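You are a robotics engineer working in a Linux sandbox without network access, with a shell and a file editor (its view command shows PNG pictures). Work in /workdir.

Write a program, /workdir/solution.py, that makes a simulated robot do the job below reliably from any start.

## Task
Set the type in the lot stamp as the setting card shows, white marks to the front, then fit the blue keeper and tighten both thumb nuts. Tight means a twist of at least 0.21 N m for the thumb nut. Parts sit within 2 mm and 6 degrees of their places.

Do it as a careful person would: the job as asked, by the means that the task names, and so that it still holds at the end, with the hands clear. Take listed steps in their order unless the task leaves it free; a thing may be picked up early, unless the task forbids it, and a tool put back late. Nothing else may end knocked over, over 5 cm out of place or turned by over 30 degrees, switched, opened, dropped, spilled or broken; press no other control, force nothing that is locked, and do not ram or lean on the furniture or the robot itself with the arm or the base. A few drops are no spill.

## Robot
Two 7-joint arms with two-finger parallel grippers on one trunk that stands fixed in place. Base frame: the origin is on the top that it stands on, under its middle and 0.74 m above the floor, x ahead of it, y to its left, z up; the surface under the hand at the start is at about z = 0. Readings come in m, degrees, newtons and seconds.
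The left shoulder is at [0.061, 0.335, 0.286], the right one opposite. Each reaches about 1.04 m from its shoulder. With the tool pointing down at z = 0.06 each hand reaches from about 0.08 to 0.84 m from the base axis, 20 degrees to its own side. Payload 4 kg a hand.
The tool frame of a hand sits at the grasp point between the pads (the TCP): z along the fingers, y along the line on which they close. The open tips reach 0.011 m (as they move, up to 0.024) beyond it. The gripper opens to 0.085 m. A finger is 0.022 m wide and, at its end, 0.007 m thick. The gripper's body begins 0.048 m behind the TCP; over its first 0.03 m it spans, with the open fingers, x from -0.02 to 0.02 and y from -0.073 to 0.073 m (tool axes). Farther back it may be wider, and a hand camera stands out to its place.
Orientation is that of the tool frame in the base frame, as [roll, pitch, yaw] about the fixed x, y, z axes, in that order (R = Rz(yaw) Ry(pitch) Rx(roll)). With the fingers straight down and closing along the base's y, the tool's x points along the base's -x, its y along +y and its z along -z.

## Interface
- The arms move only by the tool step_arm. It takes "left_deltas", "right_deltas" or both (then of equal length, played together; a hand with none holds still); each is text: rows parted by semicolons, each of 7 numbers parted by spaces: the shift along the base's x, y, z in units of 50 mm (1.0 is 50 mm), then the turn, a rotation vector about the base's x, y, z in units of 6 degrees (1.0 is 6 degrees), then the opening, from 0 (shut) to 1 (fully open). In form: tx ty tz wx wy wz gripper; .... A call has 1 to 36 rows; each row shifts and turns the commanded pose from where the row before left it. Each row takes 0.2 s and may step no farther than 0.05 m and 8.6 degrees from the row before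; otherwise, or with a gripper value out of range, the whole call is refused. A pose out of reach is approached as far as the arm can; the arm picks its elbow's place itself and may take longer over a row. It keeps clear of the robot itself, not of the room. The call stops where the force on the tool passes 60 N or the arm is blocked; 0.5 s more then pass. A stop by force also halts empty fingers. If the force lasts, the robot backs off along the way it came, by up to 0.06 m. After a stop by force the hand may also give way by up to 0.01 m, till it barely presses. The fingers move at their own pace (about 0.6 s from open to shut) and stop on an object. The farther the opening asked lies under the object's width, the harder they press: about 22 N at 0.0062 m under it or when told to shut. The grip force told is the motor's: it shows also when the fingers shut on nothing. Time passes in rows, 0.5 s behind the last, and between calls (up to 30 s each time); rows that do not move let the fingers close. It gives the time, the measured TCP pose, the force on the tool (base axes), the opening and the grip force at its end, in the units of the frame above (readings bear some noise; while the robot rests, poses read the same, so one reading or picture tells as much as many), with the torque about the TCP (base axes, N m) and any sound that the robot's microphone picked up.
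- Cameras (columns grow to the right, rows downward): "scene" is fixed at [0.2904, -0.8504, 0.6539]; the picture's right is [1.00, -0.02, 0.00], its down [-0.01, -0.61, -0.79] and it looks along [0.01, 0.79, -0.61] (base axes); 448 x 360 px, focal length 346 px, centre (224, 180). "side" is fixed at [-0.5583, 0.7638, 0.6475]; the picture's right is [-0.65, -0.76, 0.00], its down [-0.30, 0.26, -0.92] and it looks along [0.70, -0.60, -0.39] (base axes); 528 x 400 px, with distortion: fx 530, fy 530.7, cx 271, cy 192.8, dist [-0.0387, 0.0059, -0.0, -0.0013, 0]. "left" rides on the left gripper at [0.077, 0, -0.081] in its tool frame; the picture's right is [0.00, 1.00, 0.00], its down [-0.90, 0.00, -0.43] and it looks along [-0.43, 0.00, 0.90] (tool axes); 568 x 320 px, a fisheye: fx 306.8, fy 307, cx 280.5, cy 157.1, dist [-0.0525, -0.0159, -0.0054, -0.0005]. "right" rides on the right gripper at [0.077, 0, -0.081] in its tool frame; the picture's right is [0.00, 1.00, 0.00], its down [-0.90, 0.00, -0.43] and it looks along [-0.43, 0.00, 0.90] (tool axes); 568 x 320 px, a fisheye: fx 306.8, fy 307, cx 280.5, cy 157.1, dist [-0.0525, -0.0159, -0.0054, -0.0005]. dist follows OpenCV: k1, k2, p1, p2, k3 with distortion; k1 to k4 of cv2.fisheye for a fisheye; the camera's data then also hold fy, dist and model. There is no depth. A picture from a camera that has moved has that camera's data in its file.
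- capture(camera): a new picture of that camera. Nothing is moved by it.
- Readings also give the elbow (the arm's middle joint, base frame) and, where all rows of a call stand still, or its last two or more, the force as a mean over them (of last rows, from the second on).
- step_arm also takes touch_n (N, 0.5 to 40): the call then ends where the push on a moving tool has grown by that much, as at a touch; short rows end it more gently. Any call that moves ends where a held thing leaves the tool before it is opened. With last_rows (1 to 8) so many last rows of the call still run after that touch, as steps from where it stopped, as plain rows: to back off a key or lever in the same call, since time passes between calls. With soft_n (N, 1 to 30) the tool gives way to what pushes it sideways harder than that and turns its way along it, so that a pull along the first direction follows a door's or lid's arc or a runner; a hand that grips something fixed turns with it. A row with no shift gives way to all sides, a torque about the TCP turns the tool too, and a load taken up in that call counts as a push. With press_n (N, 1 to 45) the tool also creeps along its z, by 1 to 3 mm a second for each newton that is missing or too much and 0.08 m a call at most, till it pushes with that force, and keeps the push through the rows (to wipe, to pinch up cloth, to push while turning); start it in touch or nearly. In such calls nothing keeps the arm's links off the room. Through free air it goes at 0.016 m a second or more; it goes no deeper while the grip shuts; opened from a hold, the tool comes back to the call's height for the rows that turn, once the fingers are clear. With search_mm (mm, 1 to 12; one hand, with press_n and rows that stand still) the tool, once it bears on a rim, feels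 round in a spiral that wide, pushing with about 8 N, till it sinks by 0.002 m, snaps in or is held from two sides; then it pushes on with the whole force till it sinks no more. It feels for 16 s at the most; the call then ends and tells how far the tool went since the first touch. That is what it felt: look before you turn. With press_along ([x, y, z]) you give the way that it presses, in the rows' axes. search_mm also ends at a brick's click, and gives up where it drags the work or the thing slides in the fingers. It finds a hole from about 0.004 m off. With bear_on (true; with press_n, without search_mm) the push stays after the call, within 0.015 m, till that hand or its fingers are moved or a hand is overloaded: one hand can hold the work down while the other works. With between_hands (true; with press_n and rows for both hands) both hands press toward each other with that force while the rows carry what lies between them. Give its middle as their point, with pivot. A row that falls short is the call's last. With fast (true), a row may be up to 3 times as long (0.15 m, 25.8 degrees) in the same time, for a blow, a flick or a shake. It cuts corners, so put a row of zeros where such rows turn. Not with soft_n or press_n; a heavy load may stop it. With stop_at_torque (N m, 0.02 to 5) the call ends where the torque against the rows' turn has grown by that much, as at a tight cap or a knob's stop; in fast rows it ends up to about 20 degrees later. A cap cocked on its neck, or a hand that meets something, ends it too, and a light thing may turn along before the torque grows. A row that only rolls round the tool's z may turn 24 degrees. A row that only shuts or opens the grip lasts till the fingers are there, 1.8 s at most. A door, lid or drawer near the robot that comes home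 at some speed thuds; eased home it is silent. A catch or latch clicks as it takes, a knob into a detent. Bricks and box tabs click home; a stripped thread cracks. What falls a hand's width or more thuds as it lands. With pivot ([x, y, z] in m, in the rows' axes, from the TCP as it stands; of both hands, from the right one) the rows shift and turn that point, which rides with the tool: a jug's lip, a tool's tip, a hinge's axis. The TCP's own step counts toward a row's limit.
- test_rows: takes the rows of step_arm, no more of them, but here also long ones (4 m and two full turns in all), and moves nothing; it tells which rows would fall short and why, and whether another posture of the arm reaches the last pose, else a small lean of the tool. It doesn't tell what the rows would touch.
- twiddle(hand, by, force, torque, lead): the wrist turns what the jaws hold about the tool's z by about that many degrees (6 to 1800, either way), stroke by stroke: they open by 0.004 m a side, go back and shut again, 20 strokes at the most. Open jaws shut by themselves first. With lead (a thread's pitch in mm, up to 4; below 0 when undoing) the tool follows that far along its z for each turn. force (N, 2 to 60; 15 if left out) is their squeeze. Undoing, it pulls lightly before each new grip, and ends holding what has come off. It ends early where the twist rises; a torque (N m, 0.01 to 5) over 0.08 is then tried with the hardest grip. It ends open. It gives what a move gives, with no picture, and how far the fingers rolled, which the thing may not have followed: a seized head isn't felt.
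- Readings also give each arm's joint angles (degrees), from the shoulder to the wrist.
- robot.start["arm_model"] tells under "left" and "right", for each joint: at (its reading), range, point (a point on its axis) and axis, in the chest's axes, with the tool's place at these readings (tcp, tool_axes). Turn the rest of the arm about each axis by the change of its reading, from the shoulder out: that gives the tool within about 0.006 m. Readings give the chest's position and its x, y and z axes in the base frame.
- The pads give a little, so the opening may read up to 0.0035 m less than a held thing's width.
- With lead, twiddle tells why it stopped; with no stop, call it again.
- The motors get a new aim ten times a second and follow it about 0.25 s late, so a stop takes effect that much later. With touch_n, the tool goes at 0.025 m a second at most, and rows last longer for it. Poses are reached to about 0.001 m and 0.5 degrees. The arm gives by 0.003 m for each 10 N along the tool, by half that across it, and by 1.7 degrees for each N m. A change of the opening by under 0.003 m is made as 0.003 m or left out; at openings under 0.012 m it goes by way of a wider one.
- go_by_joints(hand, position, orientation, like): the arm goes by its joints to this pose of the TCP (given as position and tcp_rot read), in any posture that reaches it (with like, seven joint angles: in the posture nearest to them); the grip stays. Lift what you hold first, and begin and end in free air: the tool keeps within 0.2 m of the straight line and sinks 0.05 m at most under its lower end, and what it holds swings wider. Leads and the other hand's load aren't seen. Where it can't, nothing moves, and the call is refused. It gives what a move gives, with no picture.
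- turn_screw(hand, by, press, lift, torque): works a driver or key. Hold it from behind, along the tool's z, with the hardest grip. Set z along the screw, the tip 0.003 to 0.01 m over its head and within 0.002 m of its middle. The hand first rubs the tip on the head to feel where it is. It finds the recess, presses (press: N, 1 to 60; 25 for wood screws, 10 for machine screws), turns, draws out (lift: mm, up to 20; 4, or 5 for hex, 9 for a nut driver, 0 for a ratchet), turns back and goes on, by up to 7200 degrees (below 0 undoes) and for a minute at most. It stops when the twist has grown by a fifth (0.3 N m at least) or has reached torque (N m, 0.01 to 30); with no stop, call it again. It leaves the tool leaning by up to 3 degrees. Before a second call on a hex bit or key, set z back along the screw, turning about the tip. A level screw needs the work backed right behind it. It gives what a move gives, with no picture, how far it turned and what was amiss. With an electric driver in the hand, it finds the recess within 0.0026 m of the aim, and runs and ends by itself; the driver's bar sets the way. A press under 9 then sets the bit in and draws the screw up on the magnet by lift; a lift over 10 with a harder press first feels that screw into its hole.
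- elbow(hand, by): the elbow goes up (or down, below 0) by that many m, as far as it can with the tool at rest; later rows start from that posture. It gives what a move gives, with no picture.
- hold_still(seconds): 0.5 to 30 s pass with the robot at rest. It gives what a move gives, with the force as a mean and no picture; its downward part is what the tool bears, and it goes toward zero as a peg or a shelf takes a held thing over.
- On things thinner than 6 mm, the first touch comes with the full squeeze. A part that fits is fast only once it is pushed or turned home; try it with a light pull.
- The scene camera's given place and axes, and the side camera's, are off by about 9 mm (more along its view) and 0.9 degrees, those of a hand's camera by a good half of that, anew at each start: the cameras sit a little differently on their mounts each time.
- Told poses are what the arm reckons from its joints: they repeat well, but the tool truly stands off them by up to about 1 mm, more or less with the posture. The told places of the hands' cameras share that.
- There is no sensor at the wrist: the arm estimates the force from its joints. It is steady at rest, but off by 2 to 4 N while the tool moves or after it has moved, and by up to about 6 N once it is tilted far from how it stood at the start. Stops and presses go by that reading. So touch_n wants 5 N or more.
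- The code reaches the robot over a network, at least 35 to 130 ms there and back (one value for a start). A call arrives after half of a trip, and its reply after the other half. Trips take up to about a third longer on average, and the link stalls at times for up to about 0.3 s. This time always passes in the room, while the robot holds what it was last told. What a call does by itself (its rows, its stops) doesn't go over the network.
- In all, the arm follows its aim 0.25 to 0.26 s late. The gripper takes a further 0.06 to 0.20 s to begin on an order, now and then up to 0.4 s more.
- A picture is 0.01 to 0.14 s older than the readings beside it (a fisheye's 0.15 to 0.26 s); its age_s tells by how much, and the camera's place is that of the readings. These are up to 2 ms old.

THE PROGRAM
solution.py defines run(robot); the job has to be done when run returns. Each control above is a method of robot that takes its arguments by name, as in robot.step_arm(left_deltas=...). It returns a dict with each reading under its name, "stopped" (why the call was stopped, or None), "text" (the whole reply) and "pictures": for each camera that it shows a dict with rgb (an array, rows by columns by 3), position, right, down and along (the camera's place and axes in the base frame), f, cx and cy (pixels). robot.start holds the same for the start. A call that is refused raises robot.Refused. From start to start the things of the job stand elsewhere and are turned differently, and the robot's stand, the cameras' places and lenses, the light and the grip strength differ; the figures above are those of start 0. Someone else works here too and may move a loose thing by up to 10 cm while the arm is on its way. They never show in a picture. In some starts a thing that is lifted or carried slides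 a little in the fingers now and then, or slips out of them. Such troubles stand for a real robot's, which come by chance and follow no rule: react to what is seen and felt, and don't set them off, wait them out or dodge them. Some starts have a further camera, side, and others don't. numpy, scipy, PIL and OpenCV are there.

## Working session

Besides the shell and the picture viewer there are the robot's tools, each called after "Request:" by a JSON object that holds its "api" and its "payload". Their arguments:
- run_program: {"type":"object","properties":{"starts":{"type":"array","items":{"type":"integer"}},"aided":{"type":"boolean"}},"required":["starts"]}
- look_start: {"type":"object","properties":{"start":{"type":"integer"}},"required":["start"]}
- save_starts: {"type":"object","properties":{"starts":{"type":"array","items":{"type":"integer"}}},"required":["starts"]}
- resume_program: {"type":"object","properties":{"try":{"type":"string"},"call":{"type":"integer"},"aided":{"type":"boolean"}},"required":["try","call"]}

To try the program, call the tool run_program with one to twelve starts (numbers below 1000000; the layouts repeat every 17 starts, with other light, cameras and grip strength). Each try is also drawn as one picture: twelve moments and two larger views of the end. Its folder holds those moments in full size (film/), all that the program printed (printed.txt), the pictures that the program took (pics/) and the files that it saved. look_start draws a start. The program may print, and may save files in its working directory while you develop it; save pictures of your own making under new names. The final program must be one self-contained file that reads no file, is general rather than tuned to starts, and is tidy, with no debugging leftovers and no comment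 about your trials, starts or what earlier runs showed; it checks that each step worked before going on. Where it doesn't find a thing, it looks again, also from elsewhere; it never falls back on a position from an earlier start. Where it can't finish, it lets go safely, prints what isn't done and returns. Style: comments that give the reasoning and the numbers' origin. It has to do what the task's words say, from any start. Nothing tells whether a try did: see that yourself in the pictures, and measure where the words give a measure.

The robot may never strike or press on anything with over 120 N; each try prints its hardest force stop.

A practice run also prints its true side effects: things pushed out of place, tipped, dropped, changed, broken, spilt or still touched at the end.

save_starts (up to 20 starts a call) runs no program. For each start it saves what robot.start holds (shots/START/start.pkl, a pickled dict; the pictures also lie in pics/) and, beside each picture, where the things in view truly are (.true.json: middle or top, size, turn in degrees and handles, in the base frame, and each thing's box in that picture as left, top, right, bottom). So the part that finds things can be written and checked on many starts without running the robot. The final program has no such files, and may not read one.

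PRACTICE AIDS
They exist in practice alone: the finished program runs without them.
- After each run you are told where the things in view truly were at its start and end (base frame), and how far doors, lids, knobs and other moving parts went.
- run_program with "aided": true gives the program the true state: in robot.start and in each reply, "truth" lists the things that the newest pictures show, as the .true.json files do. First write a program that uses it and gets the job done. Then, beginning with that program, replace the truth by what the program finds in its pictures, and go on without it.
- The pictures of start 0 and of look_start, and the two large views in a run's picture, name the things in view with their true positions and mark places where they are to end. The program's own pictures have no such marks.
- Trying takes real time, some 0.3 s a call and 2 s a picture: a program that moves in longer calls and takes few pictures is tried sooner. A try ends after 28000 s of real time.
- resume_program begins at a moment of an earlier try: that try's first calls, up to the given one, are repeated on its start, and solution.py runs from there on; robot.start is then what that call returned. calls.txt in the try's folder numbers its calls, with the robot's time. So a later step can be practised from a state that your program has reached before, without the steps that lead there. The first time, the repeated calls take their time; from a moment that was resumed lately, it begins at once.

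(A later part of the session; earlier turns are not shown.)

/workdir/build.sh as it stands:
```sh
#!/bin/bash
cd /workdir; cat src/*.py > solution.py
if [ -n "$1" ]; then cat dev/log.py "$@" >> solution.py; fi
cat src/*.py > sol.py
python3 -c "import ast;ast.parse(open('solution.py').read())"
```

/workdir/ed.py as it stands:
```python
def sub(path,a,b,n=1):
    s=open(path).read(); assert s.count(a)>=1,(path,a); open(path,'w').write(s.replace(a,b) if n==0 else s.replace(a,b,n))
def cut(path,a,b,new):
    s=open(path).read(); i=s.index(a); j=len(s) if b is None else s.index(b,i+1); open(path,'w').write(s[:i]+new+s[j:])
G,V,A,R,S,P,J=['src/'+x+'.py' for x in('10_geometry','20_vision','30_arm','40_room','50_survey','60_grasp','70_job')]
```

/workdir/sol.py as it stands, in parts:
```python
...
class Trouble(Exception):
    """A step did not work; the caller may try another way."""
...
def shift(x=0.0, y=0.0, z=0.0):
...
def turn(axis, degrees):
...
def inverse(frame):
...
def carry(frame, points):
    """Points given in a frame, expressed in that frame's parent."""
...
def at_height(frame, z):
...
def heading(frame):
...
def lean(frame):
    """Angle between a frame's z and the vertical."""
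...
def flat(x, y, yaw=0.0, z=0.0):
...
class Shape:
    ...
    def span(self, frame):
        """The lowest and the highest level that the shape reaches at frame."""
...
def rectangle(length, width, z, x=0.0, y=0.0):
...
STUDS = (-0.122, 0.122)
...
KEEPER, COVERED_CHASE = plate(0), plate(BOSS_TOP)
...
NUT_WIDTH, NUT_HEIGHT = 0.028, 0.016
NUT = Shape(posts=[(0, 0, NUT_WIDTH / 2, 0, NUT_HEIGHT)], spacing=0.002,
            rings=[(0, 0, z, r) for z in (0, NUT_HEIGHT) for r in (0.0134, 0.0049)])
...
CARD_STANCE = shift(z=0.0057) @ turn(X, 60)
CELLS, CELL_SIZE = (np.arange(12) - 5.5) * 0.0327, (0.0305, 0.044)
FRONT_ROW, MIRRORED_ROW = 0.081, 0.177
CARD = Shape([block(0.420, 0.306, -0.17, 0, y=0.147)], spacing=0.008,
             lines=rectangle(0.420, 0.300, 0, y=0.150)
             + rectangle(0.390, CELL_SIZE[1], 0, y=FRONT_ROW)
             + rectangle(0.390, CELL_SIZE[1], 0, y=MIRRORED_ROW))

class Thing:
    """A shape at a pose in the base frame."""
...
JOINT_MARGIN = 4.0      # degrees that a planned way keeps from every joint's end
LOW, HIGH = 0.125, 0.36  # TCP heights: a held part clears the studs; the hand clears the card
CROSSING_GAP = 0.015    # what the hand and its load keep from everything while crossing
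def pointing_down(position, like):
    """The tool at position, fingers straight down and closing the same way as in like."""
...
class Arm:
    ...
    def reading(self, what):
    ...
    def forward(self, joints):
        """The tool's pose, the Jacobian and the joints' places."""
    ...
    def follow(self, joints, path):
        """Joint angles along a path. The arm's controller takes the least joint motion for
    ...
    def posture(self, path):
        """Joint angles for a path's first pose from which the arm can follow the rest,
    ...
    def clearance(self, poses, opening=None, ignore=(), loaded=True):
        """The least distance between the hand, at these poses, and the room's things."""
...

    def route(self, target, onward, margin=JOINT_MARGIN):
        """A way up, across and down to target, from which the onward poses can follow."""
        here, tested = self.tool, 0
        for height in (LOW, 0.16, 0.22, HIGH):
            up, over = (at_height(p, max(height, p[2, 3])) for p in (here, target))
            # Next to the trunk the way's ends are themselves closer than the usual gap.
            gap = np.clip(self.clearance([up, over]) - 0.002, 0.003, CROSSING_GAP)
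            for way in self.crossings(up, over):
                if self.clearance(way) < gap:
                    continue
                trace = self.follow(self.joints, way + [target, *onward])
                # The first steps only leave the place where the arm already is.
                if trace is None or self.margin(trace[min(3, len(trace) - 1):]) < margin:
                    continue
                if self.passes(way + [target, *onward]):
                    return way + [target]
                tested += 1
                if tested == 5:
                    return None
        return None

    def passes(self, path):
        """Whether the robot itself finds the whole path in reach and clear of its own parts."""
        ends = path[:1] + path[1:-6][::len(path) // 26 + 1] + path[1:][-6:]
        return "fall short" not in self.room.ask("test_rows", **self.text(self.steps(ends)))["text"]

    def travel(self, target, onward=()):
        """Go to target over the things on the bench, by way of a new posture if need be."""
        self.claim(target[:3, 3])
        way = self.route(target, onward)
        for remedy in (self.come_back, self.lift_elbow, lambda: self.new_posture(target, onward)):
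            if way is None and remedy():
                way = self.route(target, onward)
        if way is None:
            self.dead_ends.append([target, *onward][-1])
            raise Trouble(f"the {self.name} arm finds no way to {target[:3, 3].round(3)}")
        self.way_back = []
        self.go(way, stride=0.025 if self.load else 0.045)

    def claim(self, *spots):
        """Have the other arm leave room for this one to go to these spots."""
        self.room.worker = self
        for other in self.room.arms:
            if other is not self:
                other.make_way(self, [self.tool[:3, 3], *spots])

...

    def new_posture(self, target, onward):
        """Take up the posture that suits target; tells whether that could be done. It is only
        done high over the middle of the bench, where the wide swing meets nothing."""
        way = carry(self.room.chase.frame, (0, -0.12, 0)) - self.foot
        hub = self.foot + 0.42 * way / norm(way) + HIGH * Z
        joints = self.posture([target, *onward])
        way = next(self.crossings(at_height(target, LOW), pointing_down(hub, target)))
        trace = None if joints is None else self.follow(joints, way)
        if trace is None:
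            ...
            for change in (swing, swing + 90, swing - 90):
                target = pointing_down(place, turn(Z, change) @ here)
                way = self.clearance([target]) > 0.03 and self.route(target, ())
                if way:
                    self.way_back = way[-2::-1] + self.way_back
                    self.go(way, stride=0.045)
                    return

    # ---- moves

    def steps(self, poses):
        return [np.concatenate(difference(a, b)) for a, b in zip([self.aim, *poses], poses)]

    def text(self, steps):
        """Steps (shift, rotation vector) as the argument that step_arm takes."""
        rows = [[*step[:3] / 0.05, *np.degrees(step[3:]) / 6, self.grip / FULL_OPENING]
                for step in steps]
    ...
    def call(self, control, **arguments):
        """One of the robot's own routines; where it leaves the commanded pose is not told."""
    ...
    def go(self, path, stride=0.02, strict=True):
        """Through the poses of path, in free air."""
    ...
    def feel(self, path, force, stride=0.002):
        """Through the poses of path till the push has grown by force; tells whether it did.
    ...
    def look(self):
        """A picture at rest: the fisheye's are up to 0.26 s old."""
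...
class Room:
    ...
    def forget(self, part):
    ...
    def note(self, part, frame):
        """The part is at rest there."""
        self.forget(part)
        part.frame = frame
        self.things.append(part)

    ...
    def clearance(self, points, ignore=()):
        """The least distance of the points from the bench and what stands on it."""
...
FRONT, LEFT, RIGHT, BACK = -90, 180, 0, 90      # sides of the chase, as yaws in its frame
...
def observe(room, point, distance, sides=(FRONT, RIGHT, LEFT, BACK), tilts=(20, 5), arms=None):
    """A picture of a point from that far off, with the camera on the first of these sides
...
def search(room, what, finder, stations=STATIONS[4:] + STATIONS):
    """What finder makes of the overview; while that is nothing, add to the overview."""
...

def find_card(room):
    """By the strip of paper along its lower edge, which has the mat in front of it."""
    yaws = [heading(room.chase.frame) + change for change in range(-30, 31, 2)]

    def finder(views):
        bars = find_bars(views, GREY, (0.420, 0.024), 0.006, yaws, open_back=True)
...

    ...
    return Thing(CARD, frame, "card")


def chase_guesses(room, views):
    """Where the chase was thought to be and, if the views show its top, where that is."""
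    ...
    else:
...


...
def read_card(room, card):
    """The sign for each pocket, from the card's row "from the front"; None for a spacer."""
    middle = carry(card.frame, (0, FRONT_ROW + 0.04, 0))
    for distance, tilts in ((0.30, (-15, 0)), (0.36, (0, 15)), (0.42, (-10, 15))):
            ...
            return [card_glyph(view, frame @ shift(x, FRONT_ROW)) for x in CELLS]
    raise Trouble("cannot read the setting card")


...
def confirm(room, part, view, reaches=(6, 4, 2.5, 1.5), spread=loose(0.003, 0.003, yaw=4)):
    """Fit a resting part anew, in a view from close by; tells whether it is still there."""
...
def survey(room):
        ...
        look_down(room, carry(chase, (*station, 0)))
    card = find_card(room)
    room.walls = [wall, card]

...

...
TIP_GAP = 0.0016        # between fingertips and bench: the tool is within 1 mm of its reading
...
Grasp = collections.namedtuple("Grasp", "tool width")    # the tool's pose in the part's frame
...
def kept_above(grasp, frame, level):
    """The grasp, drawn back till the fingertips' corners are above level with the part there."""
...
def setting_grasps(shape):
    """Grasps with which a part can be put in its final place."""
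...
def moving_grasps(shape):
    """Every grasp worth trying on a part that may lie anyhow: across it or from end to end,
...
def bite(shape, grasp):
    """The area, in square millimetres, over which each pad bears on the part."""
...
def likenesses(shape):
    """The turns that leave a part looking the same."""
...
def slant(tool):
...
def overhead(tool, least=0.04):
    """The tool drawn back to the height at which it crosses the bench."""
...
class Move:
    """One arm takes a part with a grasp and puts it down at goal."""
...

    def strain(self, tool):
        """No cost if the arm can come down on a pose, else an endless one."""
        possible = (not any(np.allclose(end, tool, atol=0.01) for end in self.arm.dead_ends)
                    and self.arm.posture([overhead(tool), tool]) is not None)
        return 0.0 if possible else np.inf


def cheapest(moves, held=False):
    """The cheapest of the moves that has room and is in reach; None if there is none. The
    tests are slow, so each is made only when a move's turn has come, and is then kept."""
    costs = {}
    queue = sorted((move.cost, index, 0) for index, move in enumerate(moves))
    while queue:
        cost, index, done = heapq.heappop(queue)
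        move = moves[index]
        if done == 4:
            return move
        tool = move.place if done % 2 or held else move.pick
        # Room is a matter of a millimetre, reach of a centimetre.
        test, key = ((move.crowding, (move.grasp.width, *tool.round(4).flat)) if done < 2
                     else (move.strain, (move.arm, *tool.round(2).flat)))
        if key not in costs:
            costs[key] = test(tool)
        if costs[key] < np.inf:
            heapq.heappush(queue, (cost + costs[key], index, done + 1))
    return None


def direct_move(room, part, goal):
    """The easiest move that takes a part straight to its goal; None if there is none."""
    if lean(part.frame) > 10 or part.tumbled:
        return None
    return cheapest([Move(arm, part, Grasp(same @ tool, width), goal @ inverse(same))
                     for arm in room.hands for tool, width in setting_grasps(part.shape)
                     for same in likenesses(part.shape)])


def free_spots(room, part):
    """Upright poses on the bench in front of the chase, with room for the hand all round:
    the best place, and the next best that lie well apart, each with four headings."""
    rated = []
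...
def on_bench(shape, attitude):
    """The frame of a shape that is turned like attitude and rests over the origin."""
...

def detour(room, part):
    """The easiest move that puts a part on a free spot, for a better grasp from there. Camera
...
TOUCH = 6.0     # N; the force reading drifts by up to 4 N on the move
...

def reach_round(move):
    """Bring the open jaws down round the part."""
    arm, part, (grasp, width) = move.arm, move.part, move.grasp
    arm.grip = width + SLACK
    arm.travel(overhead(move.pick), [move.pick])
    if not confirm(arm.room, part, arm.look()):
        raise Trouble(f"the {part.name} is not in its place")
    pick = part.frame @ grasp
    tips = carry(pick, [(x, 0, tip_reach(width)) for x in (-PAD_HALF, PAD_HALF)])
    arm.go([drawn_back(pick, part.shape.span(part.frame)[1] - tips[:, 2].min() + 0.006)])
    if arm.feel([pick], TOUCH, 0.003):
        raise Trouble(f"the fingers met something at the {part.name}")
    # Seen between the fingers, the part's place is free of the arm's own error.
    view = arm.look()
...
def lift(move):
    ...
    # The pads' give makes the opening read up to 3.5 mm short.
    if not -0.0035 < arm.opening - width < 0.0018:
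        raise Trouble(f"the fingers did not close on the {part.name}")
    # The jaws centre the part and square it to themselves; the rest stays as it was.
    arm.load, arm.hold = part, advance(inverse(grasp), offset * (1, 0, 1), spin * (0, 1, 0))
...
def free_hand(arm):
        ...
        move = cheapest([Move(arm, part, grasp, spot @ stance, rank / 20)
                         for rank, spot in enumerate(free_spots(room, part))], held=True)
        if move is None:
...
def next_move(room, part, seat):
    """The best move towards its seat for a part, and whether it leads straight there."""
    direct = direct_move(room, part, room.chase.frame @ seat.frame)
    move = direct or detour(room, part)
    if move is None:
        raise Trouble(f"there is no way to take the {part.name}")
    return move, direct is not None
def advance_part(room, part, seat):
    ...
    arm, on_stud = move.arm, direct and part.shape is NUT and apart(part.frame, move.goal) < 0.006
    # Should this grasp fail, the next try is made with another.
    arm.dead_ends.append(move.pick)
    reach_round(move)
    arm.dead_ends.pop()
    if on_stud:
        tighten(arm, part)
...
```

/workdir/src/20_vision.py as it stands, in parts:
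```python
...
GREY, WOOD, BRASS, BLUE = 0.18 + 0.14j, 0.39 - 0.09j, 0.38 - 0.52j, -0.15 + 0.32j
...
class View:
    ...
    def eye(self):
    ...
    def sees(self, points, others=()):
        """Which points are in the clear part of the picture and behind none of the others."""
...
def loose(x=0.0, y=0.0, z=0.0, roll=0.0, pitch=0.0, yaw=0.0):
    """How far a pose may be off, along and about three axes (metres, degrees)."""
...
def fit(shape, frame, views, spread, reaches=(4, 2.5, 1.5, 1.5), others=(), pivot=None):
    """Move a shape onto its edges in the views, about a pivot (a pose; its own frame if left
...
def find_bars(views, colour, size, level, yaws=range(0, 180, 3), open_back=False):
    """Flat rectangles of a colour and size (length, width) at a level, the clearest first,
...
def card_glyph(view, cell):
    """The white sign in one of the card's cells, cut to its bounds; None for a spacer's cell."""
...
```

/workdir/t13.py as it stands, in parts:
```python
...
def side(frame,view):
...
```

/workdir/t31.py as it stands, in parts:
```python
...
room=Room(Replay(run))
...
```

Request:
{"api": "resume_program", "payload": {"try": "037_start31", "call": 129}}

```text
start 31: the program ran to its end; ended at 240 s after 11 calls; force stops 0; side effects: none; picture: runs/038_start31/film.png
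truly, at the start (base frame, m): letter p type middle [0.405, -0.288, 0.027], turned -90.0 degrees; figure seven type middle [0.405, 0.354, 0.027], turned -90.0 degrees; brass spacer middle [0.237, -0.438, 0.017], turned -35.0 degrees; figure two type middle [0.295, 0.312, 0.027], turned -90.0 degrees; figure five type middle [0.295, 0.186, 0.027], turned -90.0 degrees; figure four type middle [0.295, 0.228, 0.027], turned -90.0 degrees; figure three type middle [0.295, 0.27, 0.027], turned -90.0 degrees; brass spacer middle [0.282, -0.07, 0.017], turned -8.0 degrees; letter g type middle [0.405, 0.228, 0.027], turned -90.0 degrees; letter r type middle [0.405, -0.33, 0.027], turned -90.0 degrees; letter k type middle [0.405, -0.246, 0.027], turned -90.0 degrees; figure one type middle [0.295, 0.354, 0.027], turned -90.0 degrees; keeper plate middle [0.186, 0.062, 0.004], turned -81.0 degrees; thumb nut middle [0.295, -0.182, 0.008], turned 19.0 degrees; thumb nut middle [0.16, -0.265, 0.008], turned -158.0 degrees; type chase middle [0.375, -0.03, 0.033], turned -90.0 degrees
truly, at the end (base frame, m): letter p type middle [0.405, -0.288, 0.027], turned -90.0 degrees; figure seven type middle [0.405, 0.354, 0.027], turned -90.0 degrees; brass spacer middle [0.237, -0.438, 0.017], turned -35.0 degrees; figure two type middle [0.295, 0.312, 0.027], turned -90.0 degrees; figure five type middle [0.295, 0.186, 0.027], turned -90.0 degrees; figure four type middle [0.295, 0.228, 0.027], turned -90.0 degrees; figure three type middle [0.295, 0.27, 0.027], turned -90.0 degrees; brass spacer middle [0.282, -0.07, 0.017], turned -8.0 degrees; letter g type middle [0.405, 0.228, 0.027], turned -90.0 degrees; letter r type middle [0.405, -0.33, 0.027], turned -90.0 degrees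; letter k type middle [0.405, -0.246, 0.027], turned -90.0 degrees; figure one type middle [0.295, 0.354, 0.027], turned -90.0 degrees; keeper plate middle [0.186, 0.062, 0.004], turned -81.0 degrees; thumb nut middle [0.295, -0.182, 0.008], turned 19.0 degrees; thumb nut middle [0.16, -0.265, 0.008], turned -158.0 degrees; type chase middle [0.375, -0.03, 0.033], turned -90.0 degrees
[-78.5 -42.2 -81.   77.9 -43.  104.9 -13.2] [-79.   17.1 -46.5  82.   12.2  86.1  26.9] [0.3429 0.6129 0.3601]
no [ 51.  15.  -8.  79.   2.  86. 121.] [0.289 0.023 0.362] go_by_joints was refused: it found no way there; nothing moved
ok [-14. -14. -44.  78. -20.  95.  54.] [-16. -14. -46.  78. -22.  96.  55.] [ 0.236 -0.053  0.512] None 4.2
ok [ 51.  15.  -8.  79.   2.  86. 121.] [ 51.  15.  -8.  79.   2.  86. 121.] [0.289 0.023 0.362] None 4.1
back
ok [ 19.   1. -26.  79.  -9.  91.  87.] [ 26.   0. -19.  79.  -9.  91.  87.] [ 0.279 -0.039  0.464] None 2.4
ok [-14. -14. -44.  78. -20.  95.  54.] [-15. -14. -45.  78. -21.  96.  54.] [ 0.236 -0.053  0.512] None 2.4
ok [-46. -28. -63.  78. -32. 100.  20.] [-46. -28. -63.  78. -32. 100.  20.] [ 0.226 -0.011  0.475] None 2.5
ok [-78. -42. -81.  78. -43. 105. -13.] [-79. -42. -82.  78. -43. 105. -14.] [0.289 0.022 0.361] None 2.4
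again
ok [-46. -28. -63.  78. -32. 100.  20.] [-46. -28. -63.  78. -32. 100.  20.] [ 0.226 -0.011  0.475] None 2.5
ok [-14. -14. -44.  78. -20.  95.  54.] [-16. -14. -46.  78. -21.  96.  54.] [ 0.236 -0.053  0.512] None 2.6
ok [ 19.   1. -26.  79.  -9.  91.  87.] [ 13.   1. -32.  78.  -9.  91.  87.] [ 0.279 -0.039  0.464] None 2.4
ok [ 51.  15.  -8.  79.   2.  86. 121.] [ 52.  15.  -7.  79.   2.  86. 121.] [0.289 0.023 0.362] None 2.4
```

```bash
cd /workdir && for r in 22 32; do echo "== $r"; grep -B4 -A12 "did not close" runs/037_start$r/trace.txt | grep -vE "locate_chase|free_hand|recover|look_down|>>>" | cut -c1-130 | head -16; done; echo; awk '/== pocket 6/{f=1} /== pocket 7/{f=0} /== pocket 10/{f=1} /== pocket 11/{f=0} f' runs/037_start32/trace.txt | grep -E "next_move|TROUBLE|recognise|find_front|confirm F|is_seated" | cut -c1-130; for r in 31 32; do awk '/== the right thumb/{f=1} f' runs/037_start$r/trace.txt | grep -E "next_move|TROUBLE|recognise|confirm F|is_seated" | cut -c1-130; done
```

```text
== 22
 705.2 #465 confirm True (0.0 0.3 46.0|-0.2 0.0) sup 1.00 like 0.99
 705.2 #465 next_move == the left thumb nut thumb nut left 0/0 
 722.6 #471 confirm True (169.3 -62.7 0.0|86.6 0.0) sup 0.82 like 1.00
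 726.8 #475 confirm False (169.3 -62.7 0.0|86.6 0.0) sup 0.11 like 
 728.4 #476 lift TROUBLE the fingers did not close on the thumb nut
 747.1 #486 confirm False (170.7 -61.7 0.0|87.0 0.0) sup 0.12 like 
 757.8 #494 sightings n=2 0.37(90 -75 12)
 767.5 #502 recognise NUT n=2 cov 0.93 sup 0.96 (90.8 -75.0 0.0|87.7 0.0)
 767.5 #502 relocate 
 767.5 #502 next_move == the left thumb nut thumb nut left 0/0 
 777.2 #506 confirm True (90.8 -74.9 0.0|87.7 0.0) sup 0.84 like 1.00
 781.4 #510 confirm True (91.1 -74.4 0.0|87.7 0.0) sup 0.81 like 0.95
== 32
1129.8 #697 confirm True (0.0 -0.4 46.0|0.0 0.0) sup 1.00 like 0.99
1129.8 #697 next_move == the left thumb nut thumb nut left 0/0 
1134.8 #701 confirm True (199.6 -66.9 0.0|88.6 0.0) sup 1.00 like 1.00
1139.0 #705 confirm False (199.6 -66.9 0.0|88.6 0.0) sup 0.00 like 
1140.6 #706 lift TROUBLE the fingers did not close on the thumb nut
1159.2 #716 confirm False (200.3 -67.2 0.0|88.5 0.0) sup 0.00 like 
1169.9 #724 sightings n=2 0.41(255 -90 12)
1179.5 #732 recognise NUT n=2 cov 0.93 sup 0.96 (255.1 -87.8 0.0|82.1 0.0)
1179.5 #732 relocate 
1179.5 #732 next_move == the left thumb nut thumb nut left 0/0 
1189.1 #736 confirm True (255.0 -88.2 0.0|82.1 0.0) sup 0.89 like 1.00
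1193.2 #740 confirm True (255.5 -88.6 0.0|79.4 0.0) sup 1.00 like 1.00

 408.9 #258 next_move == pocket 6 piece of type right 0/0 
 422.9 #269 lift TROUBLE the piece of type has slipped out of the fingers
 451.2 #282 confirm False (-299.0 -81.0 8.0|1.0 0.0) sup 0.36 like 
 488.6 #300 recognise TYPE n=2 cov 0.61 sup 0.98 (-326.6 -145.0 7.0|-0.7 90.0)
 488.6 #300 next_move == pocket 6 piece of type right 0/0 DETOUR
 508.8 #314 put_down TROUBLE the piece of type has slipped out of the fingers
 537.0 #337 recognise TYPE n=2 cov 0.49 sup 0.88 (-237.7 -114.1 7.0|-0.6 90.0)
 537.0 #337 next_move == pocket 6 piece of type right 0/0 DETOUR
 562.5 #355 next_move == pocket 6 piece of type right 30/60 DETOUR
 574.9 #363 confirm False (-140.6 -100.4 7.0|0.1 90.0) sup 0.77 like 0.46
 609.3 #378 find_front (-121.1 -99.2 0.0|-90.4 0.0) 0.17 False
 609.3 #378 next_move == pocket 6 piece of type right 0/0 
 763.8 #478 next_move == pocket 10 spacer right 0/0 
 785.4 #491 insert TROUBLE the spacer has slipped out of the fingers
 845.5 #520 recognise SPACER n=2 cov 0.68 sup 0.60 (186.1 222.1 77.5|155.5 163.8)
 860.2 #525 recognise SPACER n=3 cov 0.94 sup 0.86 (175.9 240.6 7.0|-113.8 90.0)
 860.2 #525 next_move == pocket 10 spacer right 60/30 DETOUR
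 901.0 #544 next_move == pocket 10 spacer left 30/60 DETOUR
 945.6 #565 next_move == pocket 10 spacer left 0/0 
 958.9 #570 confirm False (-120.0 -100.0 0.0|-90.0 0.0) sup 0.21 like 
 958.9 #570 reach_round TROUBLE the spacer is not in its place
 969.7 #579 confirm False (-120.0 -101.1 0.0|-90.0 0.0) sup 0.29 like 
 988.9 #595 recognise SPACER n=2 cov 0.67 sup 0.91 (-134.9 -100.8 0.0|89.5 0.0)
 988.9 #595 next_move == pocket 10 spacer left 0/0 
1108.9 #622 next_move == the right thumb nut thumb nut right 0/0 
1123.1 #633 lift TROUBLE the thumb nut has slipped out of the fingers
1146.9 #645 next_move == the right thumb nut thumb nut right 0/0 
1439.3 #776 next_move == the right thumb nut thumb nut right 0/0 
1457.2 #789 lift TROUBLE the thumb nut has slipped out of the fingers
1481.1 #801 next_move == the right thumb nut thumb nut right 0/0 
```

```bash
cd /workdir && cp -r src src_bak2 && cat > e.py <<'E'
from ed import *
# ---- card
sub(G,'''             lines=rectangle(0.420, 0.300, 0, y=0.150)
             + rectangle(0.390, CELL_SIZE[1], 0, y=FRONT_ROW)
             + rectangle(0.390, CELL_SIZE[1], 0, y=MIRRORED_ROW))''','''             lines=rectangle(0.420, 0.300, 0, y=0.150)
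             + [line for x, y in itertools.product(CELLS, (FRONT_ROW, MIRRORED_ROW))
                for line in rectangle(*CELL_SIZE, 0, x, y)])''')
cut(S,'def find_card(room):','def chase_guesses','''def card_guesses(room, views):
    """Where the views show the strip of paper along the card's lower edge, mat in front of it."""
    yaws = [heading(room.chase.frame) + change for change in range(-30, 31, 2)]
    bars = find_bars(views, GREY, (0.420, 0.024), 0.006, yaws, open_back=True)
    return [fit(CARD, frame @ shift(y=-0.012) @ CARD_STANCE, views,
                loose(0.01, 0.01, 0.01, 1, 1, 1), (6, 4, 2))[0]
            for contrast, frame in bars[:1] if contrast > 0.78]


''')
sub(S,'''    card = find_card(room)
''','''    card = Thing(CARD, search(room, "the setting card", functools.partial(card_guesses, room))[0])
''')
cut(S,'''    middle = carry(card.frame, (0, FRONT_ROW + 0.04, 0))''','''    raise Trouble("cannot read''','''    for distance, tilts in ((0.30, (-15, 0)), (0.36, (0, 15)), (0.42, (-10, 15)), (0.33, (0, 15))):
        middle = carry(card.frame, (0, FRONT_ROW + 0.04, 0))
        view = observe(room, middle, distance, (FRONT,), tilts)
        if view is None:
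            continue
        # The signs' strokes can pass for the cells' edges, so the fit starts all along a cell.
        fits = [fit(CARD, guess @ shift(x), [view], loose(0.01, 0.01, 0.01, 2, 2, 2),
                    (8, 5, 3, 1.5)) for guess in [card.frame, *card_guesses(room, [view])]
                for x in (0, -0.007, 0.007, -0.014, 0.014)]
        frame, support = max(fits, key=lambda result: result[1])
        if support > 0.8:
            card.frame = frame
            ends = [(x, FRONT_ROW + y, 0) for x in CELLS for y in (-0.018, 0.018)]
            if view.sees(carry(frame, ends)).all():
                return [card_glyph(view, frame @ shift(x, FRONT_ROW)) for x in CELLS]
''')
# ---- arm
cut(A,'    def route(self','    def passes(','''    def route(self, target, paths=((),), margin=JOINT_MARGIN):
        """A way up, across and down to target, after which one of the paths can follow."""
        here, tested = self.tool, 0
        for height in (LOW, 0.16, 0.22, HIGH):
            up, over = (at_height(p, max(height, p[2, 3])) for p in (here, target))
            # Next to the trunk the way's ends are themselves closer than the usual gap.
            gap = np.clip(self.clearance([up, over]) - 0.002, 0.003, CROSSING_GAP)
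            for way in self.crossings(up, over):
                if self.clearance(way) < gap:
                    continue
                trace = self.follow(self.joints, way + [target])
                # The first steps only leave the place where the arm already is.
                if trace is None or self.margin(trace[min(3, len(trace) - 1):]) < margin:
                    continue
                if all(self.margin(self.follow(trace[-1], [target, *path])) < margin
                       for path in paths):
                    continue
                if self.passes(way + [target, *paths[0][:1]]):
                    return way + [target]
                tested += 1
                if tested == 5:
                    return None
        return None

''')
cut(A,'    def travel(self','    def claim(','''    def travel(self, target, onward=(), further=()):
        """Go to target over the things on the bench, by way of a new posture if need be.
        That must do for the onward pose, and should do for one of the further paths too."""
        self.claim(target[:3, 3])
        for paths in filter(None, ([[*onward, *path] for path in further], [onward])):
            way = self.route(target, paths)
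            for remedy in (self.come_back, self.lift_elbow,
                           functools.partial(self.new_posture, target, paths)):
                if way is None and remedy():
                    way = self.route(target, paths)
            if way:
                self.way_back = []
                self.go(way, stride=0.025 if self.load else 0.045)
                return
        self.dead_ends.append([target, *onward][-1])
        raise Trouble(f"the {self.name} arm finds no way to {target[:3, 3].round(3)}")

''')
cut(A,'    def new_posture(self','    # ---- moves','''    def new_posture(self, target, paths):
        """Take up a posture that suits target and one of the paths from there; tells whether it
        did. It is only done high over the middle of the bench, where the swing meets nothing."""
        way = carry(self.room.chase.frame, (0, -0.12, 0)) - self.foot
        hub = self.foot + 0.42 * way / norm(way) + HIGH * Z
        postures = (self.posture([target, *path]) for path in paths)
        joints = next((joints for joints in postures if joints is not None), None)
        way = next(self.crossings(at_height(target, LOW), pointing_down(hub, target)))
        trace = None if joints is None else self.follow(joints, way)
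        if trace is None:
            return False
        # The last joint only rolls the hand. Asked for a roll near its stop, the robot would
        # choose a posture of its own.
        joints = np.r_[trace[-1, :6], np.clip(trace[-1, 6], -2.5, 2.5)]
        if self.margin(joints[None]) < JOINT_MARGIN:
            return False
        self.claim(hub, target[:3, 3])
        ways = (self.route(pointing_down(hub, turn(Z, change) @ self.tool), margin=margin)
                for margin in (JOINT_MARGIN, -15) for change in (0, 45, -45, 90, -90, 180))
        way = next(filter(None, ways), None)
        if way is None:
            return False
        self.go(way, stride=0.03, strict=False)
        return norm(self.tool[:3, 3] - hub) < 0.08 and self.swing(joints)

    def swing(self, joints, halvings=2):
        """Go by the joints; tells whether it did. What is refused whole may do in halves."""
        tool = self.forward(joints)[0]
        angles = Rotation.from_matrix(tool[:3, :3]).as_euler("xyz", degrees=True)
        try:
            reply = self.call("go_by_joints", position=tool[:3, 3].tolist(),
                              orientation=angles.tolist(), like=np.degrees(joints).tolist())
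        except Trouble:
            return halvings > 0 and all(self.swing(end, halvings - 1)
                                        for end in ((self.joints + joints) / 2, joints))
        return not reply["stopped"]

    def make_way(self, worker, spots):
        """Get out of the way if the other arm needs room to reach these spots."""
        spots = [*spots, *carry(self.room.chase.frame, [(x, 0, 0) for x in STUDS])]
        lane = np.vstack([np.linspace(worker.foot, spot, 12) for spot in spots])[:, :2]

        def gap(hand, elbow=None):
            # Each hand reaches out up to 0.11 m with its camera, so 0.34 m leaves plenty. An
            # elbow is slimmer; when it is up, it stands a third of the way out to the hand.
            elbow = (2 * self.foot + hand) / 3 if elbow is None else elbow
            return min(norm(lane - hand[:2], axis=1).min(),
                       norm(lane - elbow[:2], axis=1).min() + 0.08, 0.34)

        if gap(self.tool[:3, 3]) < 0.28 or self.tool[2, 3] <= LOW:
            self.step_aside(gap)
        hand = self.tool[:3, 3]
        if gap(hand, self.reading("elbow")) < min(gap(hand) - 0.02, 0.25):
            self.call("elbow", by=0.3)

    def step_aside(self, gap):
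        """Swing round, high up, to the place with the widest gap."""
        here = self.tool
        bearing = np.degrees(np.arctan2(*(here[:3, 3] - self.foot)[1::-1]))
        # At 0.4 m the upper arm stays off the upright, where joints 1 and 3 trade places.
        places = [(carry(flat(*self.foot[:2], angle), (radius, 0, HIGH)), angle - bearing, radius)
                  for angle in range(-120, 121, 15) for radius in (0.4, 0.28)]
        places.sort(key=lambda place: (-gap(place[0]), -place[2], abs(place[1])))
        for place, swing, _ in places:
            if gap(place) < gap(here[:3, 3]) + 0.03 and here[2, 3] > HIGH - 0.05:
                return
            for change in (swing, swing + 90, swing - 90):
                target = pointing_down(place, turn(Z, change) @ here)
                way = self.clearance([target]) > 0.03 and self.route(target)
                if way:
                    self.way_back = way[-2::-1] + self.way_back
                    self.go(way, stride=0.045)
                    return

''')
sub(R,'''        """The part is at rest there."""
        self.forget(part)
        part.frame = frame
''','''        """The part is at rest there. A nut is the same either way up."""
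        self.forget(part)
        upturned = part.shape is NUT and lean(frame) > 135
        part.frame = frame @ shift(z=NUT_HEIGHT) @ turn(X, 180) if upturned else frame
''')
# ---- planner
cut(P,'    def strain(self','def free_spots(','''    def strain(self, tool):
        """The cost of the arm's coming down on a pose: the more the nearer that is to poses that
        it has failed at, and endless after two failures or out of reach."""
        doubt = sum(np.exp(-(norm(move) / 0.05) ** 2 - (norm(spin) / 0.7) ** 2)
                    for move, spin in (difference(end, tool) for end in self.arm.dead_ends))
        if doubt > 1.5 or self.arm.posture([overhead(tool), tool]) is None:
            return np.inf
        return 4 * doubt


def cheapest(moves, outlook=lambda goal: 0):
    """The cheapest of the moves that has room and is in reach; None if there is none. outlook
    tells the cost of what must follow. These tests are slow, so each is made only when a move's
    turn has come, and is then kept."""
    costs = {}
    queue = sorted((move.cost, index, 0) for index, move in enumerate(moves))
    while queue:
        cost, index, done = heapq.heappop(queue)
        move = moves[index]
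        tool = move.place if done % 2 or move.arm.load else move.pick
        # Room is a matter of a millimetre, reach of a centimetre.
        if done < 2:
            test, frame, key = move.crowding, tool, (move.grasp.width, *tool.round(4).flat)
        elif done < 4:
            test, frame, key = move.strain, tool, (move.arm, *tool.round(2).flat)
        elif done == 4:
            test, frame, key = outlook, move.goal, tuple(move.goal.flat)
        else:
            return move
        if key not in costs:
            costs[key] = test(frame)
        if costs[key] < np.inf:
            heapq.heappush(queue, (cost + costs[key], index, done + 1))
    return None


def direct_move(room, part, goal):
    """The easiest move that takes an upright part straight to its goal; None if there is none."""
    return cheapest([Move(arm, part, Grasp(same @ tool, width), goal @ inverse(same))
                     for arm in room.hands for tool, width in setting_grasps(part.shape)
                     for same in likenesses(part.shape)])


''')
cut(P,'def detour(room, part):',None,'''def bench_moves(room, part, attitudes, cost=0):
    """The moves that put a part on a free spot in one of these attitudes."""
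    shape, spots, moves = part.shape, free_spots(room, part), []
    floor = shape.span(part.frame)[0] + TIP_GAP
    picks = [kept_above(grasp, part.frame, floor) for grasp in moving_grasps(shape)
             if slant(part.frame @ grasp.tool) < 66]
    for attitude in attitudes:
        stance = on_bench(shape, attitude)
        for grasp in picks:
            if slant(stance @ grasp.tool) < 66:
                grasp = kept_above(grasp, stance, TIP_GAP)
                # The grasp that sets type bears on 130 square millimetres.
                area = bite(shape, grasp)
                moves += [Move(arm, part, grasp, spot @ stance, cost + 100 / area + rank / 20)
                          for rank, spot in enumerate(spots) for arm in room.hands if area >= 60]
    return moves


def detour(room, part, goal):
    """The easiest move that puts a part on a free spot, for a better grasp from there. Camera
    and wrist keep the hand within 35 degrees one way and 65 the other, so it turns a part by a
    quarter at most: one that is head down or hemmed in is first laid on its side."""
    standing = [np.eye(4), turn(X, 180)][:1 + (part.shape is NUT)]
    lying = [turn(axis, way) for axis in (X, Y) for way in (90, -90) if part.shape is not KEEPER]

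    def outlook(frame):
        last, cost = part.frame, 0
        for way in (0, 180)[:1 + (part.tumbled and lean(frame) < 10)]:
            room.note(part, frame @ turn(Z, way))
            if lean(part.frame) < 10:
                cost += 8 / (1 + part.tumbled) * (direct_move(room, part, goal) is None)
            else:
                cost += 20 * (cheapest(bench_moves(room, part, standing)) is None)
        room.note(part, last)
        return cost

    # Laying it down costs about as much as the move that stands it up again.
    return cheapest(bench_moves(room, part, standing)
                    + bench_moves(room, part, lying, 15 if part.set_aside else 5), outlook)
''')
sub(J,'''free_spots(room, part))], held=True)''','''free_spots(room, part))])''')
sub(J,'''    direct = direct_move(room, part, room.chase.frame @ seat.frame)
    move = direct or detour(room, part)
    if move is None:
''','''    goal, ready = room.chase.frame @ seat.frame, lean(part.frame) < 10 and not part.tumbled
    direct = direct_move(room, part, goal) if ready else None
    move = direct or detour(room, part, goal)
    if move is None:
        # Ways that have failed get another chance.
        for arm in room.arms:
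            arm.dead_ends = []
''')
sub(J,'''    arm.travel(overhead(move.pick), [move.pick])
''','''    # A change of posture takes the hand high up, which is no place to risk a slip.
    crossings = arm.crossings(overhead(move.pick), overhead(move.place))
    arm.travel(overhead(move.pick), [move.pick], [[*way, move.place] for way in crossings])
''')
sub(J,'''    # Should this grasp fail, the next try is made with another.
    arm.dead_ends.append(move.pick)
    reach_round(move)
    arm.dead_ends.pop()
''','''    reach_round(move)
''')
sub(J,'''    if arm.feel([pick], TOUCH, 0.003):
''','''    if arm.feel([pick], TOUCH, 0.003):
        arm.dead_ends.append(pick)
''')
sub(J,'''    if not -0.0035 < arm.opening - width < 0.0018:
''','''    if not -0.0035 < arm.opening - width < 0.0018:
        arm.dead_ends.append(move.pick)
''')
sub(J,'''    if not confirm(arm.room, part, arm.look()):
        raise Trouble(f"the {part.name} is not in its place")
''','''    if not confirm(arm.room, part, arm.look()):
        arm.dead_ends.append(move.pick)
        raise Trouble(f"the {part.name} is not in its place")
''')
E
python3 e.py && ./build.sh && python3 t31.py 037_start26 && python3 t31.py 036_start0 | tail -10 && python3 t31.py 035_start10 | tail -10
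```

```text
4 sup 0.90 [([115.0, 152.0, 6.0], np.float64(-94.0), np.float64(60.0)), ([117.0, 151.0, 2.0], np.float64(-94.1), np.float64(59.7))]
1 sup 1.00 [([104.0, 149.0, 6.0], np.float64(-93.9), np.float64(60.0)), ([107.0, 147.0, 7.0], np.float64(-93.7), np.float64(60.0))]
1 sup 0.57 [([118.0, 148.0, 2.0], np.float64(-94.1), np.float64(59.7)), ([113.0, 147.0, 4.0], np.float64(-93.5), np.float64(57.7))]
1 sup 1.00 [([111.0, 149.0, 2.0], np.float64(-94.1), np.float64(59.7)), ([107.0, 147.0, 7.0], np.float64(-93.7), np.float64(60.0))]
1 sup 0.64 [([125.0, 147.0, 2.0], np.float64(-94.1), np.float64(59.7)), ([126.0, 146.0, 7.0], np.float64(-93.6), np.float64(59.7))]
1 sup 1.00 [([104.0, 149.0, 2.0], np.float64(-94.1), np.float64(59.7)), ([107.0, 147.0, 7.0], np.float64(-93.7), np.float64(60.0))]
1 sup 0.73 [([132.0, 147.0, 2.0], np.float64(-94.1), np.float64(59.7)), ([139.0, 145.0, 7.0], np.float64(-93.4), np.float64(59.7))]
1 sup 1.00 [([107.0, 147.0, 7.0], np.float64(-93.7), np.float64(60.0)), ([107.0, 147.0, 7.0], np.float64(-93.7), np.float64(60.0))]
1 sup 1.00 [([100.0, 148.0, 7.0], np.float64(-93.7), np.float64(60.0)), ([107.0, 147.0, 7.0], np.float64(-93.7), np.float64(60.0))]
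1 sup 1.00 [([114.0, 147.0, 7.0], np.float64(-93.7), np.float64(60.0)), ([107.0, 147.0, 7.0], np.float64(-93.7), np.float64(60.0))]
1 sup 0.63 [([93.0, 148.0, 7.0], np.float64(-93.7), np.float64(60.0)), ([94.0, 148.0, 7.0], np.float64(-93.5), np.float64(59.8))]
1 sup 0.62 [([121.0, 146.0, 7.0], np.float64(-93.7), np.float64(60.0)), ([120.0, 146.0, 7.0], np.float64(-93.7), np.float64(59.7))]
1 sup 1.00 [([55.0, 99.0, -1.0], np.float64(-130.9), np.float64(59.7)), ([54.0, 100.0, 6.0], np.float64(-130.9), np.float64(60.2))]
1 sup 1.00 [([48.0, 99.0, -1.0], np.float64(-130.9), np.float64(59.7)), ([54.0, 100.0, 6.0], np.float64(-130.9), np.float64(60.2))]
1 sup 0.88 [([62.0, 100.0, -1.0], np.float64(-130.9), np.float64(59.7)), ([55.0, 100.0, 6.0], np.float64(-130.8), np.float64(59.8))]
1 sup 0.59 [([41.0, 98.0, -1.0], np.float64(-130.9), np.float64(59.7)), ([45.0, 101.0, 1.0], np.float64(-131.6), np.float64(57.9))]
1 sup 0.68 [([69.0, 100.0, -1.0], np.float64(-130.9), np.float64(59.7)), ([67.0, 101.0, 6.0], np.float64(-130.9), np.float64(59.9))]
1 sup 1.00 [([54.0, 100.0, 6.0], np.float64(-130.9), np.float64(60.2)), ([54.0, 100.0, 6.0], np.float64(-130.9), np.float64(60.2))]
1 sup 1.00 [([47.0, 100.0, 6.0], np.float64(-130.9), np.float64(60.2)), ([54.0, 100.0, 6.0], np.float64(-130.9), np.float64(60.2))]
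1 sup 1.00 [([61.0, 101.0, 6.0], np.float64(-130.9), np.float64(60.2)), ([54.0, 100.0, 6.0], np.float64(-130.9), np.float64(60.2))]
1 sup 0.67 [([40.0, 99.0, 6.0], np.float64(-130.9), np.float64(60.2)), ([41.0, 99.0, 6.0], np.float64(-130.6), np.float64(60.0))]
1 sup 0.65 [([68.0, 101.0, 6.0], np.float64(-130.9), np.float64(60.2)), ([66.0, 101.0, 6.0], np.float64(-130.9), np.float64(60.0))]Traceback (most recent call last):
  File "/workdir/t31.py", line 14, in <module>
    try: sol.survey(room)
         ~~~~~~~~~~^^^^^^
  File "/workdir/sol.py", line 1664, in survey
    look_down(room, carry(chase, (*station, 0)))
    ~~~~~~~~~^^^^^^^^^^^^^^^^^^^^^^^^^^^^^^^^^^^
  File "/workdir/sol.py", line 1392, in look_down
    view = observe(room, point * (1, 1, 0), 0.44, sides)
  File "/workdir/sol.py", line 1384, in observe
    arm.travel(tool)
    ~~~~~~~~~~^^^^^^
  File "/workdir/sol.py", line 1087, in travel
    self.claim(target[:3, 3])
    ~~~~~~~~~~^^^^^^^^^^^^^^^
  File "/workdir/sol.py", line 1106, in claim
    other.make_way(self, [self.tool[:3, 3], *spots])
    ~~~~~~~~~~~~~~^^^^^^^^^^^^^^^^^^^^^^^^^^^^^^^^^^
  File "/workdir/sol.py", line 1175, in make_way
    self.step_aside(gap)
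    ~~~~~~~~~~~~~~~^^^^^
  File "/workdir/sol.py", line 1196, in step_aside
    self.go(way, stride=0.045)
    ~~~~~~~^^^^^^^^^^^^^^^^^^^
  File "/workdir/sol.py", line 1247, in go
    stopped = self.play(self.line(way, stride))
  File "/workdir/sol.py", line 1223, in play
    stopped = self.room.ask("step_arm", **self.text(batch), **options)["stopped"]
              ~~~~~~~~~~~~~^^^^^^^^^^^^^^^^^^^^^^^^^^^^^^^^^^^^^^^^^^^
  File "/workdir/sol.py", line 1295, in ask
    reply = getattr(self.robot, control)(**arguments)
  File "/workdir/replay.py", line 7, in f
    s.i+=1; n,_,r=s.L[s.i]; assert n==name,(s.i,n,name)
                                   ^^^^^^^
AssertionError: (14, 'hold_still', 'step_arm')
```

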